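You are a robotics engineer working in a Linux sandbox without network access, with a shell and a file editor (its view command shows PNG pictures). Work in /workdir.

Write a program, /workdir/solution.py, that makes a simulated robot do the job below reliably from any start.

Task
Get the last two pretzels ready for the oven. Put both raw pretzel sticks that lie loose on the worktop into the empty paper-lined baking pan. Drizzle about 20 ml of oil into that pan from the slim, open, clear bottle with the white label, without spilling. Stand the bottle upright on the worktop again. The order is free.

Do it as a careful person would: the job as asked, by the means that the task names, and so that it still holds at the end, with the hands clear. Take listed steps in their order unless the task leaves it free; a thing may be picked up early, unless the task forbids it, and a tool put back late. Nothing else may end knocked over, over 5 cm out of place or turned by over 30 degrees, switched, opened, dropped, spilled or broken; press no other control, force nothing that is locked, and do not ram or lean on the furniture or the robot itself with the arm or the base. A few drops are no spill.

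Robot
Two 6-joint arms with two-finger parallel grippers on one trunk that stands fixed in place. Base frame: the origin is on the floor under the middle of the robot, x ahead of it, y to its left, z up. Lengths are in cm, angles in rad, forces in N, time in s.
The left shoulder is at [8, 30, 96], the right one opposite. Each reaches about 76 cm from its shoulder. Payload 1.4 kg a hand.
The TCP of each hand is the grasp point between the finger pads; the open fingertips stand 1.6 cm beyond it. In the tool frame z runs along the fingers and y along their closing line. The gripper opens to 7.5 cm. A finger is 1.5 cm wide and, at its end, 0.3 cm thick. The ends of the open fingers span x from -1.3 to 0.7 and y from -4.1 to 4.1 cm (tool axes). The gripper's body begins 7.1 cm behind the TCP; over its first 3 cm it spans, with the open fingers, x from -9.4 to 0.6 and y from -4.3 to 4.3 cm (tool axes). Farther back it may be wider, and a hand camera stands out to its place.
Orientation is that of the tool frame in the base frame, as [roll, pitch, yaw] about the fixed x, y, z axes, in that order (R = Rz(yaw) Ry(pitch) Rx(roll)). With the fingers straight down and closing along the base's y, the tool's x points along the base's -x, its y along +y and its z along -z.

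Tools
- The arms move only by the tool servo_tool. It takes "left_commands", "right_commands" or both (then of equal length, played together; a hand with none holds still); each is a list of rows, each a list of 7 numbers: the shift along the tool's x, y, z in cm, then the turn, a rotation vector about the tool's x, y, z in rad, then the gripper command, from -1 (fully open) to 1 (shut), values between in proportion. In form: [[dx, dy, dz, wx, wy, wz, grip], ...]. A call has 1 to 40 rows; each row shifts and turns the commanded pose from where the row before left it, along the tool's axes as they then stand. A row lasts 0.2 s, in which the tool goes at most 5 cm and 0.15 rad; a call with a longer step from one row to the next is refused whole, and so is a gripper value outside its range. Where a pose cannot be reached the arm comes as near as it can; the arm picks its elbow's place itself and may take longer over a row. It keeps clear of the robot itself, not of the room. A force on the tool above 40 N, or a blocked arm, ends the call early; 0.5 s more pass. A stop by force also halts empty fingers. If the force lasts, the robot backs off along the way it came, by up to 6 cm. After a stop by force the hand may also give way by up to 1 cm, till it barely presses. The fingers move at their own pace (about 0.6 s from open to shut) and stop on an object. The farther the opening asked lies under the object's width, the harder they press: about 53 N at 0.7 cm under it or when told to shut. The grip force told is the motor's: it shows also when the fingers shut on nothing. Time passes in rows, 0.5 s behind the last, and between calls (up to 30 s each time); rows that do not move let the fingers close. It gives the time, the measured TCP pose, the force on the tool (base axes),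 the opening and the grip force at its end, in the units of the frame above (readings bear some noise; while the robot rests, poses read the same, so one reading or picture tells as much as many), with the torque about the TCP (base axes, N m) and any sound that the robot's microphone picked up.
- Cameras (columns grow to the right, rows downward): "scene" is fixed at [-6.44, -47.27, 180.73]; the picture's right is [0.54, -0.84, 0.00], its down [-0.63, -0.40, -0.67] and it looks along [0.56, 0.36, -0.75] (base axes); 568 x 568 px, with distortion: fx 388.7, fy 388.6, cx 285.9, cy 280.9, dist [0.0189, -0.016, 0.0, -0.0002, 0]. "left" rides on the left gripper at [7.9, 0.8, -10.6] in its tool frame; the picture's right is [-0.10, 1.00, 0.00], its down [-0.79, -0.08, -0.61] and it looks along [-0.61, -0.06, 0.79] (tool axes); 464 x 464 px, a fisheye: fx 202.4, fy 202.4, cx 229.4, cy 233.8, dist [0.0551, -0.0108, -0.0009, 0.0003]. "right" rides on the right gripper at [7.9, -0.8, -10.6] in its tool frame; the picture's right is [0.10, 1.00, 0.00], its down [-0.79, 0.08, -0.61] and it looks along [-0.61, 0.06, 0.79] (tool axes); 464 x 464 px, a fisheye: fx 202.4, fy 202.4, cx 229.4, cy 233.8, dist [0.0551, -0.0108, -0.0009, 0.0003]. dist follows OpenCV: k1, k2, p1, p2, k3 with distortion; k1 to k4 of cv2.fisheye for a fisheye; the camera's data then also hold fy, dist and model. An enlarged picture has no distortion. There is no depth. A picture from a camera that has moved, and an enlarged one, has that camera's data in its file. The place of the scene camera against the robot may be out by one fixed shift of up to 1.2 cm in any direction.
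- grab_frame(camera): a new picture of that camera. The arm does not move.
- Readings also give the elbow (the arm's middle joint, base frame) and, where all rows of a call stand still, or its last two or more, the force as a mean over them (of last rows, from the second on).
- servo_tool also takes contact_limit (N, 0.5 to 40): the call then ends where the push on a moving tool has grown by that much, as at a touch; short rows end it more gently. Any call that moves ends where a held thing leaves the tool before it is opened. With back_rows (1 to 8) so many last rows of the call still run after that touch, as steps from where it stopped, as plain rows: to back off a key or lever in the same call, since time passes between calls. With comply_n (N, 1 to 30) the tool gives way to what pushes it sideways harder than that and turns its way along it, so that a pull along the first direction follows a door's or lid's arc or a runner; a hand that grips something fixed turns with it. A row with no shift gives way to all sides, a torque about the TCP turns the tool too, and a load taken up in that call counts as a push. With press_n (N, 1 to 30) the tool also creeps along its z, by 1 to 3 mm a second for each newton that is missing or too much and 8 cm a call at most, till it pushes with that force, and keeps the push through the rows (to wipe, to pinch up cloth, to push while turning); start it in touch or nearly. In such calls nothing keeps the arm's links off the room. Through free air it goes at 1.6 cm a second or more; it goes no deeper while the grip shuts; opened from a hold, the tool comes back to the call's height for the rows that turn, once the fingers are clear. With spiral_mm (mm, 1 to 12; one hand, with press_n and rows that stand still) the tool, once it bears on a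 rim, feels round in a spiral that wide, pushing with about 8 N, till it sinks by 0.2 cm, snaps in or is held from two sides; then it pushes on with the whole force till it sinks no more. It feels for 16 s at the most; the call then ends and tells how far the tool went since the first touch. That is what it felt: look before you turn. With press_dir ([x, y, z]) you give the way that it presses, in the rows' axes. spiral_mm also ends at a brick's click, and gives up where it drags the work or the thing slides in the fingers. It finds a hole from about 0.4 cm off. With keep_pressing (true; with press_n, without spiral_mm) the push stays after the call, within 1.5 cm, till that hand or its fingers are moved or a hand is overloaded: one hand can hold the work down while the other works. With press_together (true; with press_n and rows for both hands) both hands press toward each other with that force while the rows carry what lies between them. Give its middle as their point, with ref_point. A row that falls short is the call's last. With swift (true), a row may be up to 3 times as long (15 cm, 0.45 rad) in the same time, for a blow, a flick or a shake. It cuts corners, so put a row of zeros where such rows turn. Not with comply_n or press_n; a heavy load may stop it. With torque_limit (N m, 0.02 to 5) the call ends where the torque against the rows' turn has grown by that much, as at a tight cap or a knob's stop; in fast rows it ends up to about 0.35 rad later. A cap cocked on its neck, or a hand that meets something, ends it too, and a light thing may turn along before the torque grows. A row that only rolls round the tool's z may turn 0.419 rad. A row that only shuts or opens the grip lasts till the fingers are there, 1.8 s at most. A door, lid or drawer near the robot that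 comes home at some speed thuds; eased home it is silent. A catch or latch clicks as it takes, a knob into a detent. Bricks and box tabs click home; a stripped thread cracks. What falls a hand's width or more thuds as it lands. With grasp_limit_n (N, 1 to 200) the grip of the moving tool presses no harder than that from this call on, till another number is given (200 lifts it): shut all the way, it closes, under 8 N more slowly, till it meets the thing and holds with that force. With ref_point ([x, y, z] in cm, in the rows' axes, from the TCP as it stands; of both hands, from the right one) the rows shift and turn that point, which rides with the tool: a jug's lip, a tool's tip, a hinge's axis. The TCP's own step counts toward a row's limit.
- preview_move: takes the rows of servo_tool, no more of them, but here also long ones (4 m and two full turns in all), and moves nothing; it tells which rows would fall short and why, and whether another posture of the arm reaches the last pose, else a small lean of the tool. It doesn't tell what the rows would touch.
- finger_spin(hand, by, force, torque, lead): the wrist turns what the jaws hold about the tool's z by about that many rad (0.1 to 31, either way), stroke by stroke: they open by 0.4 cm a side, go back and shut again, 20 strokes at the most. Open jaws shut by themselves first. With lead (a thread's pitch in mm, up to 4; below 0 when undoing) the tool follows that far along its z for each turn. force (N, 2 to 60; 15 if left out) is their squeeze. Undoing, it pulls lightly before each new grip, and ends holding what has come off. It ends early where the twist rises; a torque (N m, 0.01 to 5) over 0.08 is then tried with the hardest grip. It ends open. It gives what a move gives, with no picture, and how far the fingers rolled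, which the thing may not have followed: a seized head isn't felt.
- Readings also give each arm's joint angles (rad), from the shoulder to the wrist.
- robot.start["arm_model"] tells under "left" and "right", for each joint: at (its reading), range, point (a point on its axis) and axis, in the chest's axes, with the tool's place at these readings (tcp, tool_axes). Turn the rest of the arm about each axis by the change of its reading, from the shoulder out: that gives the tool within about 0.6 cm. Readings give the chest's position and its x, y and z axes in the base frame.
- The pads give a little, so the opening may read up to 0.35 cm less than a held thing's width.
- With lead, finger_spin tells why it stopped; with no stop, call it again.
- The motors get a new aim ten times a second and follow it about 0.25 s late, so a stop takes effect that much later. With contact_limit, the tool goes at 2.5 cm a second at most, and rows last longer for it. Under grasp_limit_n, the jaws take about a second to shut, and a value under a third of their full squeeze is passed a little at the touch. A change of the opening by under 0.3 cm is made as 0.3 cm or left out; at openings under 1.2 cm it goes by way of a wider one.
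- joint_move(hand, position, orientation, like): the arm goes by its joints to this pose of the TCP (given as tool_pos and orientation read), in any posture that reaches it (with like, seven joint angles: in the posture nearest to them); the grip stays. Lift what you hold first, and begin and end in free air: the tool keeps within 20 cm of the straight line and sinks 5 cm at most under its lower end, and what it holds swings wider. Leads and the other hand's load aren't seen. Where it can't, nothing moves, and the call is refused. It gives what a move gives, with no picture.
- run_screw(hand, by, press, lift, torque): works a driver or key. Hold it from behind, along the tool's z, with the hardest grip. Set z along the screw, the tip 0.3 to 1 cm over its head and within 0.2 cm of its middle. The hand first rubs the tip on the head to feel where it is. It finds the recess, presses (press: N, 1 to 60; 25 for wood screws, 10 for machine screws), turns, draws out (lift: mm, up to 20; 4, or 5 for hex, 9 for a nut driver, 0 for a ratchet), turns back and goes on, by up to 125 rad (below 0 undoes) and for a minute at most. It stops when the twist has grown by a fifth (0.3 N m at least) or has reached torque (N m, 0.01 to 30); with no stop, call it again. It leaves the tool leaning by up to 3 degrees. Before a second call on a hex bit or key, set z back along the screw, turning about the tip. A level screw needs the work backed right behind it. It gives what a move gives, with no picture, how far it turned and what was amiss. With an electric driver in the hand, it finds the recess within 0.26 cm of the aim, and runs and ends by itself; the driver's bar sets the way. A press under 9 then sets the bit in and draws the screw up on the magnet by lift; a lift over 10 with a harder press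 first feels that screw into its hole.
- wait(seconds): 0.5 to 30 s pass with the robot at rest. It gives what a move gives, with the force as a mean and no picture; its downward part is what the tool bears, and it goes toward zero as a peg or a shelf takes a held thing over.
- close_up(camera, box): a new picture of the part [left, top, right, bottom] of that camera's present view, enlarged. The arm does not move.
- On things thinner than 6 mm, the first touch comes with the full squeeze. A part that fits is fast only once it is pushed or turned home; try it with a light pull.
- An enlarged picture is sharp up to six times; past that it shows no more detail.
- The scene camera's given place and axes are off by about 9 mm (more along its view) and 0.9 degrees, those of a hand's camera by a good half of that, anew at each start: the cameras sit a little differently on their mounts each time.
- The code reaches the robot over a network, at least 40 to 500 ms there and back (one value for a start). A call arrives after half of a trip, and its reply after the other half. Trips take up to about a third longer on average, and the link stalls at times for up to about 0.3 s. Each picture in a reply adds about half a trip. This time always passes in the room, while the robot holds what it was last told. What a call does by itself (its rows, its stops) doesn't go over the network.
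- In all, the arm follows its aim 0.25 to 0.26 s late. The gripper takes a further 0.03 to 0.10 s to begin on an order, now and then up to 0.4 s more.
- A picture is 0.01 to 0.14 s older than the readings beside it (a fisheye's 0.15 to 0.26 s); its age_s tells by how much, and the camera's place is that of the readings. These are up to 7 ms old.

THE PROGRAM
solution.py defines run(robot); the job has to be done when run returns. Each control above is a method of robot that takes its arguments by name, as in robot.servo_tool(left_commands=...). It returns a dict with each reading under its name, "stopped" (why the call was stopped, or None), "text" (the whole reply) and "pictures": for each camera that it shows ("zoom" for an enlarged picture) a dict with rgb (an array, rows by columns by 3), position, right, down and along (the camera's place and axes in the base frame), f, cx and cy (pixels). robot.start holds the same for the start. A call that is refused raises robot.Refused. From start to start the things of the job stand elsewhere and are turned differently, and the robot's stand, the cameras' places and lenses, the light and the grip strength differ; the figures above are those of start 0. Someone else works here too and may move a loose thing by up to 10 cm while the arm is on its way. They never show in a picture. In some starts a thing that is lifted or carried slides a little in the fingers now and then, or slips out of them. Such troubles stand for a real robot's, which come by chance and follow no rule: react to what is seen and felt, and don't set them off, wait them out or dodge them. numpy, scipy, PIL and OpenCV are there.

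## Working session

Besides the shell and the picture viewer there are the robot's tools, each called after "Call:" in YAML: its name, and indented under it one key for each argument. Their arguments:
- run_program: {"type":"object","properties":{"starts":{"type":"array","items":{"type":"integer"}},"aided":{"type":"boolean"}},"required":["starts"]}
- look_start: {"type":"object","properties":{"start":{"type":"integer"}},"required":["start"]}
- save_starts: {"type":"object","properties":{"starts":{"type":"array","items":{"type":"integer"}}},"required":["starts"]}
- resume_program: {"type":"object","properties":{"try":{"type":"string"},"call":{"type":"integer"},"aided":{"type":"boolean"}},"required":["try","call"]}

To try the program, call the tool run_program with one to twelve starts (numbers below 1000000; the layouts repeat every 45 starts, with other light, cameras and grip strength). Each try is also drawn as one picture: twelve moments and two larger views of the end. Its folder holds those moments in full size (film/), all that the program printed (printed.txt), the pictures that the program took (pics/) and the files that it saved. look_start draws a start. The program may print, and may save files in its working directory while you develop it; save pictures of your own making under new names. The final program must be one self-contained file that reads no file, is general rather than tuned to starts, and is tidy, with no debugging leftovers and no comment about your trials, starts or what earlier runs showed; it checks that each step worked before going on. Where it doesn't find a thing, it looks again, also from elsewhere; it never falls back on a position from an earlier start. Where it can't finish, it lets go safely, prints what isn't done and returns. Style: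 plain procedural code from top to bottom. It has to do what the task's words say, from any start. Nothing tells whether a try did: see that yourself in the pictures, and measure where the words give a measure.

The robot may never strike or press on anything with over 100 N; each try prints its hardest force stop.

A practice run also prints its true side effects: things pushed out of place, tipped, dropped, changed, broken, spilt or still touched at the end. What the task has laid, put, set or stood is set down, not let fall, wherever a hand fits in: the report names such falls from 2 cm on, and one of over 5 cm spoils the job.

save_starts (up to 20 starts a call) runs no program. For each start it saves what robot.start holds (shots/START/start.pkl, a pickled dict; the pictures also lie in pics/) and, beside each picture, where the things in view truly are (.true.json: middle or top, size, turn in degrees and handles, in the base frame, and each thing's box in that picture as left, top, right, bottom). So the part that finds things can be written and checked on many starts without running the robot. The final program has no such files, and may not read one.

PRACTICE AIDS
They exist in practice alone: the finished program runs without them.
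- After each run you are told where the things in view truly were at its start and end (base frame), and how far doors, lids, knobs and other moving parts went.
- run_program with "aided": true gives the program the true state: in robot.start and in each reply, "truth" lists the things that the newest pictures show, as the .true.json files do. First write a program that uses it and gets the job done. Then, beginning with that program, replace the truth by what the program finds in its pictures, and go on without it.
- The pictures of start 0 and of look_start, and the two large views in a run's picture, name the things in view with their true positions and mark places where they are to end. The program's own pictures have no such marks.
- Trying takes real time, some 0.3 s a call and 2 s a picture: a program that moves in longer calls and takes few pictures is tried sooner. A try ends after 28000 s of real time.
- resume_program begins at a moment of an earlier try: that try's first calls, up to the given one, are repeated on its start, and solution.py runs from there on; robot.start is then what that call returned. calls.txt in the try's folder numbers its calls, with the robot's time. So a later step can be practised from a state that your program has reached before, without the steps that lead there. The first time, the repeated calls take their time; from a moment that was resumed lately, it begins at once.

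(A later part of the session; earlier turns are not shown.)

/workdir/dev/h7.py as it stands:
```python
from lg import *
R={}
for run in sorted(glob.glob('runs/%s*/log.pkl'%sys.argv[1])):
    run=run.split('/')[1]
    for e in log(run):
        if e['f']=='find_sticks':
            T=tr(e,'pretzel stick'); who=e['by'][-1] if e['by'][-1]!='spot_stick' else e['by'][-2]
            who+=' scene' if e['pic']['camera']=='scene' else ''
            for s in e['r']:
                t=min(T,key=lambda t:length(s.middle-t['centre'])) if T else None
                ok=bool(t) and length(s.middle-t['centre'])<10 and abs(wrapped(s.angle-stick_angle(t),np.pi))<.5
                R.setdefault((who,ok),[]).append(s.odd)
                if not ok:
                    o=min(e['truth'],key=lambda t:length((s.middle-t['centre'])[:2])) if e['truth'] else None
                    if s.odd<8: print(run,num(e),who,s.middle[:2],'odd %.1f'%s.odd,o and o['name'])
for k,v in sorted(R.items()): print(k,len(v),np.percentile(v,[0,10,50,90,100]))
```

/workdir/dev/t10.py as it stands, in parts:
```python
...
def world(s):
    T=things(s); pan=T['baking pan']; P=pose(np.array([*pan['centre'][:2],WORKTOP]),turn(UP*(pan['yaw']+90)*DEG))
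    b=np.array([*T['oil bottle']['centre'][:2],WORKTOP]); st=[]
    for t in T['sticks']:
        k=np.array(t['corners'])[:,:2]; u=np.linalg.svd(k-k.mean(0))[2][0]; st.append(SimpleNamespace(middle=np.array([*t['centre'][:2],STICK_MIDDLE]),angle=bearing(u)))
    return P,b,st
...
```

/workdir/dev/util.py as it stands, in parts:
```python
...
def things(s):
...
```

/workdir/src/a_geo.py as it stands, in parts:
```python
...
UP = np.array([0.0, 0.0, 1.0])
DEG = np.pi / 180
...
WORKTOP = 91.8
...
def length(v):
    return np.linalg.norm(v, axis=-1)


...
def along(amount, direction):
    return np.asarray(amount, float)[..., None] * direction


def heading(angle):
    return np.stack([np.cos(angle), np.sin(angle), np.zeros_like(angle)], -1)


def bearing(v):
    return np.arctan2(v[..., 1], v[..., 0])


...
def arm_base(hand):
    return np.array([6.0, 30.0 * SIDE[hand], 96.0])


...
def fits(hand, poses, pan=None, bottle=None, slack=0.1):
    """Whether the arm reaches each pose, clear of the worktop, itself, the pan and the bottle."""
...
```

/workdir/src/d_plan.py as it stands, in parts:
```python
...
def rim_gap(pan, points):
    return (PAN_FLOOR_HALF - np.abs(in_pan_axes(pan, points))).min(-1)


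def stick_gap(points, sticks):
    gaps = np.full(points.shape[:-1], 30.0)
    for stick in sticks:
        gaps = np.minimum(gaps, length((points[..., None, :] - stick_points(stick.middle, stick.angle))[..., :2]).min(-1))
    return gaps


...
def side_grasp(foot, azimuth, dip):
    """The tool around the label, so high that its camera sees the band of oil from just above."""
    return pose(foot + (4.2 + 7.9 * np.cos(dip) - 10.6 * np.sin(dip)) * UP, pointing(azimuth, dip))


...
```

```bash
cd /workdir && sed -i "s/o=min(e\['truth'\],key/o=min([t for t in e['truth'] if 'centre' in t],key/" dev/h7.py && python3 dev/h7.py 010 | tail -40
```

```text
010_start3 090_right lay_stick [ 67.9 -14.2] odd 7.2 pretzel stick
010_start3 094_left survey [ 55.7 -18. ] odd 6.7 baking pan
010_start5 005_left survey [92.1 -6.3] odd 7.9 parchment sheet
010_start5 029_left survey [91. -6.] odd 6.3 pretzel stick
010_start5 077_left survey [ 89.7 -16.5] odd 3.4 baking pan
010_start5 077_left survey [89.3 10. ] odd 5.1 pretzel stick
010_start5 077_left survey [89.6 -5.1] odd 5.4 pretzel stick
010_start5 107_left survey [ 90.7 -17. ] odd 3.5 baking pan
010_start5 107_left survey [89.5  9.8] odd 5.1 pretzel stick
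010_start5 107_left survey [89.9 -5.3] odd 5.9 pretzel stick
010_start5 154_left survey [ 49.5 -58.8] odd 7.5 oil bottle
010_start5 155_scene survey scene [64.   9.8] odd 7.6 pretzel stick
010_start5 179_left survey [91.2 -6. ] odd 7.2 pretzel stick
010_start5 179_left survey [90.4  9.2] odd 7.6 pretzel stick
010_start5 200_left survey [91.2 -6.1] odd 7.0 pretzel stick
010_start5 200_left survey [90.4  9.3] odd 7.4 pretzel stick
010_start5 238_left survey [89.6 -5.3] odd 5.3 pretzel stick
010_start5 238_left survey [89.4  9.8] odd 6.0 pretzel stick
010_start9 005_left survey [86.9 12.7] odd 2.2 pretzel stick
010_start9 005_left survey [87.5 28.4] odd 5.4 pretzel stick
010_start9 034_left survey [86.9 12.5] odd 1.8 pretzel stick
010_start9 034_left survey [87.4 28.2] odd 5.1 pretzel stick
010_start9 035_scene survey scene [60.2 36. ] odd 7.8 pretzel stick
010_start9 041_left line_up [56.  33.2] odd 6.6 gap cover strip
010_start9 055_right survey [87.3 15.1] odd 5.2 pretzel stick
010_start9 056_left survey [86.5 13. ] odd 1.5 pretzel stick
010_start9 056_left survey [87.  28.6] odd 4.7 pretzel stick
010_start9 083_right survey [87.2 15.2] odd 6.0 pretzel stick
010_start9 084_left survey [86.5 12.9] odd 1.5 pretzel stick
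010_start9 084_left survey [87.  28.6] odd 5.4 pretzel stick
010_start9 085_scene survey scene [60.3 36.1] odd 7.9 pretzel stick
010_start9 119_left survey [88.1 11.3] odd 5.5 gap cover strip
('lay_stick', np.False_) 4 [4.7 5.4 7.3 8.3 8.6]
('lay_stick', np.True_) 12 [0.2 0.3 1.  3.4 4.2]
('line_up', np.False_) 36 [ 3.9  5.3  8.6 10.5 11.5]
('line_up', np.True_) 140 [0.  0.4 1.1 3.6 7.7]
('survey', np.False_) 139 [ 1.5  4.8  8.3 11.2 11.9]
('survey', np.True_) 112 [0.8 1.3 2.9 6.1 8.1]
('survey scene', np.False_) 30 [ 7.6  7.9 10.2 10.8 11.7]
('survey scene', np.True_) 74 [ 0.1  0.3  0.8  4.5 10.9]
```

```bash
cd /workdir && cat > dev/h8.py <<'E'
from t10 import *
rows=[]
for s in range(45):
    P,b,st=world(s); r=length((b-arm_base('right'))[:2]); rows.append((r,s,b[:2].round().tolist(),P[:2,3].round().tolist(),round(bearing(P[:3,0])/DEG),(rim_gap(P,b)).round(1)))
rows.sort()
for r in rows[:7]+rows[-6:]: print(r)
for dip in (25,20,15,10,5,0):
    rs=np.arange(25,80,.5); out=[]
    for slack in(.1,.03):
        G=side_grasp(arm_base('right')*[1,1,0]+WORKTOP*UP+along(rs,heading(np.array(0.))),0.,dip*DEG); ok=fits('right',G,slack=slack); out.append((rs[ok].min(),rs[ok].max()) if ok.any() else None)
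    print(dip,out,G[0,2,3]-WORKTOP)
E
python3 dev/h8.py; python3 dev/tl.py 010_start19 b | cut -c1-170 | head -30
```

```text
(np.float64(30.405591591021544), 4, [36.0, -26.0], [48.0, -0.0], 177, np.float64(-14.2))
(np.float64(36.013886210738214), 22, [42.0, -29.0], [47.0, -7.0], -176, np.float64(-9.9))
(np.float64(36.6546040764322), 13, [43.0, -32.0], [51.0, -3.0], 0, np.float64(-17.0))
(np.float64(39.015509736513756), 6, [45.0, -33.0], [61.0, -13.0], 0, np.float64(-8.0))
(np.float64(40.196766039073346), 15, [46.0, -24.0], [49.0, -0.0], 7, np.float64(-10.7))
(np.float64(40.44007912949726), 1, [46.0, -22.0], [47.0, -3.0], 2, np.float64(-6.9))
(np.float64(40.7741339576943), 20, [46.0, -36.0], [48.0, -7.0], -174, np.float64(-17.2))
(np.float64(52.26671981289815), 5, [52.0, -55.0], [61.0, -23.0], 0, np.float64(-20.0))
(np.float64(53.36665625650534), 42, [47.0, -64.0], [58.0, -34.0], -174, np.float64(-17.5))
(np.float64(57.35294238310708), 0, [57.0, -57.0], [58.0, -25.0], 90, np.float64(-14.8))
(np.float64(59.46578848379965), 14, [58.0, -58.0], [58.0, -27.0], 174, np.float64(-19.3))
(np.float64(62.030073351560695), 27, [65.0, -48.0], [61.0, -23.0], 0, np.float64(-13.2))
(np.float64(72.75554961650691), 19, [72.0, 0.0], [59.0, 30.0], 34, np.float64(-19.7))
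25 [(np.float64(25.0), np.float64(70.5)), (np.float64(25.0), np.float64(70.5))] 6.880077943138119
20 [(np.float64(25.0), np.float64(72.0)), (np.float64(25.0), np.float64(72.0))] 7.998158184956594
15 [(np.float64(25.0), np.float64(73.0)), (np.float64(25.0), np.float64(73.0))] 9.087332149596918
10 [(np.float64(25.0), np.float64(74.0)), (np.float64(25.0), np.float64(74.0))] 10.139310565526984
5 [(np.float64(25.0), np.float64(75.0)), (np.float64(25.0), np.float64(75.0))] 11.146087241799606
0 [(np.float64(26.0), np.float64(76.0)), (np.float64(26.0), np.float64(76.0))] 12.100000000000009
  6   8.1 sight survey 004_right err [-2.6 -1.2 -3.4] lean [-0.4  1.6] q [0.52, 0.61]
 20  37.9 STOP ['move_stick', 'glide', 'follow'] stopped in row 6 (left hand): the held thing left the tool; the commanded pose is now the measured one
 31  49.9 sight survey 035_right err [-1.5 -0.6 -3.9] lean [1.1 2.5] q [0.51, 0.6]
 32  49.9 sight survey 036_left err [-0.2  1.7 -3.7] lean [ 3.1 -1. ] q [0.67, 0.64]
 44  79.7 STOP ['move_stick', 'glide', 'follow'] stopped in row 5 (left hand): the held thing left the tool; the commanded pose is now the measured one
 55  96.2 sight survey 065_right err [-3.7 -1.  -4.1] lean [-0.  -0.3] q [0.53, 0.74]
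 60 101.5 sight survey 070_right err [-3.7 -1.  -4.1] lean [-0.3 -0.4] q [0.53, 0.74]
 64 111.9 sight take_bottle 078_left err [ 0.3  0.9 -1.5] lean [ 1.1 -0.1] q [0.7, 0.69]
 68 116.5 sight take_bottle 083_left err [ 0.2  0.7 -1.1] lean [ 1.4 -0.1] q [0.63, 0.66]
 72 120.6 sight take_bottle 088_left err [ 0.7  0.3 -1.1] lean [ 3.8 -0.1] q [0.61, 0.6]
 74 125.0  NOTE ['take_bottle', 'glide'] left hand out of reach, approa row 1 (row 1: the arm is stretched; short by 1.4 cm and 0.017 rad)
 78 129.2  NOTE ['use_bottle', 'carry_bottle'] left hand out of reach, approa row 1 (row 1: the arm is stretched; short by 0.8 cm and 0.0 rad)
 79 130.0  NOTE ['stand_bottle', 'carry_bottle'] left hand out of reach, approa row 1 (row 1: the arm is stretched; short by 1.8 cm and 0.017 rad)
 81 131.2  NOTE ['stand_bottle', 'carry_bottle'] left hand out of reach, approa row 1 (row 1: the arm is stretched; short by 0.6 cm and 0.017 rad)
 82 133.0  NOTE ['stand_bottle', 'touch_down'] left hand out of reach, approa row 6 (row 6: joint 3 at its end (1 is at the shoulder); short by 0.0 cm and 0.0 rad)
 86 136.2 sight stand_bottle 104_left  q [0.39, 0.27]
```

```bash
cd /workdir && cat > dev/h9.py <<'E'
from t10 import *
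A=[];B=[];C=[]
for s in range(45):
    P,b,st=world(s); T=things(s)
    for i in(0,1):
        k=st[i]; pts=k.middle+along(np.linspace(-2,2,3),heading(k.angle))
        A.append(stick_gap(pts,[st[1-i]]).min()); B.append(-rim_gap(P,pts).max())
        for n,o in T.items():
            if n!='sticks' and 'centre' in o and 'size' in o and 91<o['centre'][2]<115 and n not in('baking pan','parchment sheet'):
                d=length((np.array(o['centre'])-k.middle)[:2])-max(o['size'][:2])/2
                if d<12: C.append((round(d,1),s,n,o['size']))
print(np.sort(A)[:12].round(1)); print(np.sort(B)[:12].round(1)); print(sorted(C)[:14])
E
python3 dev/h9.py
```

```text
[8.6 8.6 8.6 8.6 8.6 8.6 8.6 8.6 8.6 8.6 8.6 8.6]
[ 8.9  9.5  9.8 10.  10.1 10.3 10.7 10.7 11.  11.1 11.1 11.3]
[(np.float64(-5.5), 0, 'gap cover strip', [4.8, 46.4, 1.7]), (np.float64(-5.5), 1, 'gap cover strip', [4.8, 46.4, 1.7]), (np.float64(-5.5), 2, 'gap cover strip', [4.8, 46.4, 1.7]), (np.float64(-5.5), 3, 'gap cover strip', [4.8, 46.4, 1.7]), (np.float64(-5.5), 4, 'gap cover strip', [4.8, 46.4, 1.7]), (np.float64(-5.5), 5, 'gap cover strip', [4.8, 46.4, 1.7]), (np.float64(-5.5), 6, 'gap cover strip', [4.8, 46.4, 1.7]), (np.float64(-5.5), 7, 'gap cover strip', [4.8, 46.4, 1.7]), (np.float64(-5.5), 8, 'gap cover strip', [4.8, 46.4, 1.7]), (np.float64(-5.5), 9, 'gap cover strip', [4.8, 46.4, 1.7]), (np.float64(-5.5), 10, 'gap cover strip', [4.8, 46.4, 1.7]), (np.float64(-5.5), 11, 'gap cover strip', [4.8, 46.4, 1.7]), (np.float64(-5.5), 12, 'gap cover strip', [4.8, 46.4, 1.7]), (np.float64(-5.5), 13, 'gap cover strip', [4.8, 46.4, 1.7])]
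```

```bash
cd /workdir && sed -i "s/not in('baking pan','parchment sheet')/not in('baking pan','parchment sheet','gap cover strip')/" dev/h9.py && python3 dev/h9.py | tail -1; python3 - <<'E'
import sys; sys.path.insert(0,'dev')
from t10 import *
for s in (0,1,4,9,19):
    T=things(s); print(s,[(n,o['centre'],o['size']) for n,o in T.items() if n!='sticks' and 'centre' in o and 'size' in o and 88<o['centre'][2]<115 and abs(o['centre'][1])<90],[t['centre'] for t in T['sticks']])
E
```

```text
[]
0 [('baking pan', [58.0, -24.7, 92.7], [27.5, 38.5, 1.9]), ('oil bottle', [56.6, -57.0, 102.1], [6.4, 6.1, 20.7]), ('gap cover strip', [65.1, 20.2, 91.2], [4.8, 46.4, 1.7]), ('oil bottle cap', [57.0, -65.0, 92.5], [3.0, 3.0, 1.5])] [[49.2, 5.9, 92.8], [58.7, 3.7, 92.9]]
1 [('baking pan', [46.6, -2.9, 92.7], [27.5, 38.5, 1.9]), ('oil bottle', [45.6, -21.8, 102.1], [6.4, 6.1, 20.7]), ('oil bottle cap', [47.0, -45.0, 92.5], [3.0, 3.0, 1.5]), ('gap cover strip', [55.1, 40.2, 91.2], [4.8, 46.4, 1.7]), ('pastry brush', [60.0, -47.0, 92.4], [20.6, 3.6, 1.1])] [[39.2, 25.9, 92.8], [48.7, 23.7, 92.9]]
4 [('baking pan', [47.9, -0.1, 92.7], [27.5, 38.5, 1.9]), ('oil bottle', [36.1, -25.7, 102.1], [6.4, 6.1, 20.7]), ('oil bottle cap', [47.0, -45.0, 92.5], [3.0, 3.0, 1.5]), ('gap cover strip', [55.1, 40.2, 91.2], [4.8, 46.4, 1.7]), ('pastry brush', [60.0, -47.0, 92.4], [20.6, 3.6, 1.1])] [[39.2, 25.9, 92.8], [48.7, 23.7, 92.9]]
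9 [('baking pan', [54.2, -6.7, 92.7], [27.5, 38.5, 1.9]), ('oil bottle', [57.1, -38.3, 102.1], [6.4, 6.1, 20.7]), ('oil bottle cap', [52.0, -50.0, 92.5], [3.0, 3.0, 1.5]), ('gap cover strip', [60.1, 35.2, 91.2], [4.8, 46.4, 1.7]), ('pastry brush', [65.0, -52.0, 92.4], [20.6, 3.6, 1.1]), ('ramekin', [71.0, -35.0, 94.1], [9.0, 8.8, 4.6])] [[44.2, 20.9, 92.8], [53.7, 18.7, 92.9]]
19 [('baking pan', [58.8, 29.7, 92.7], [27.5, 38.5, 1.9]), ('oil bottle', [72.1, 0.4, 102.1], [6.4, 6.1, 20.7]), ('gap cover strip', [31.7, 67.4, 91.2], [4.8, 46.4, 1.7])] [[30.6, 46.0, 92.8], [38.9, 51.2, 92.9]]
```

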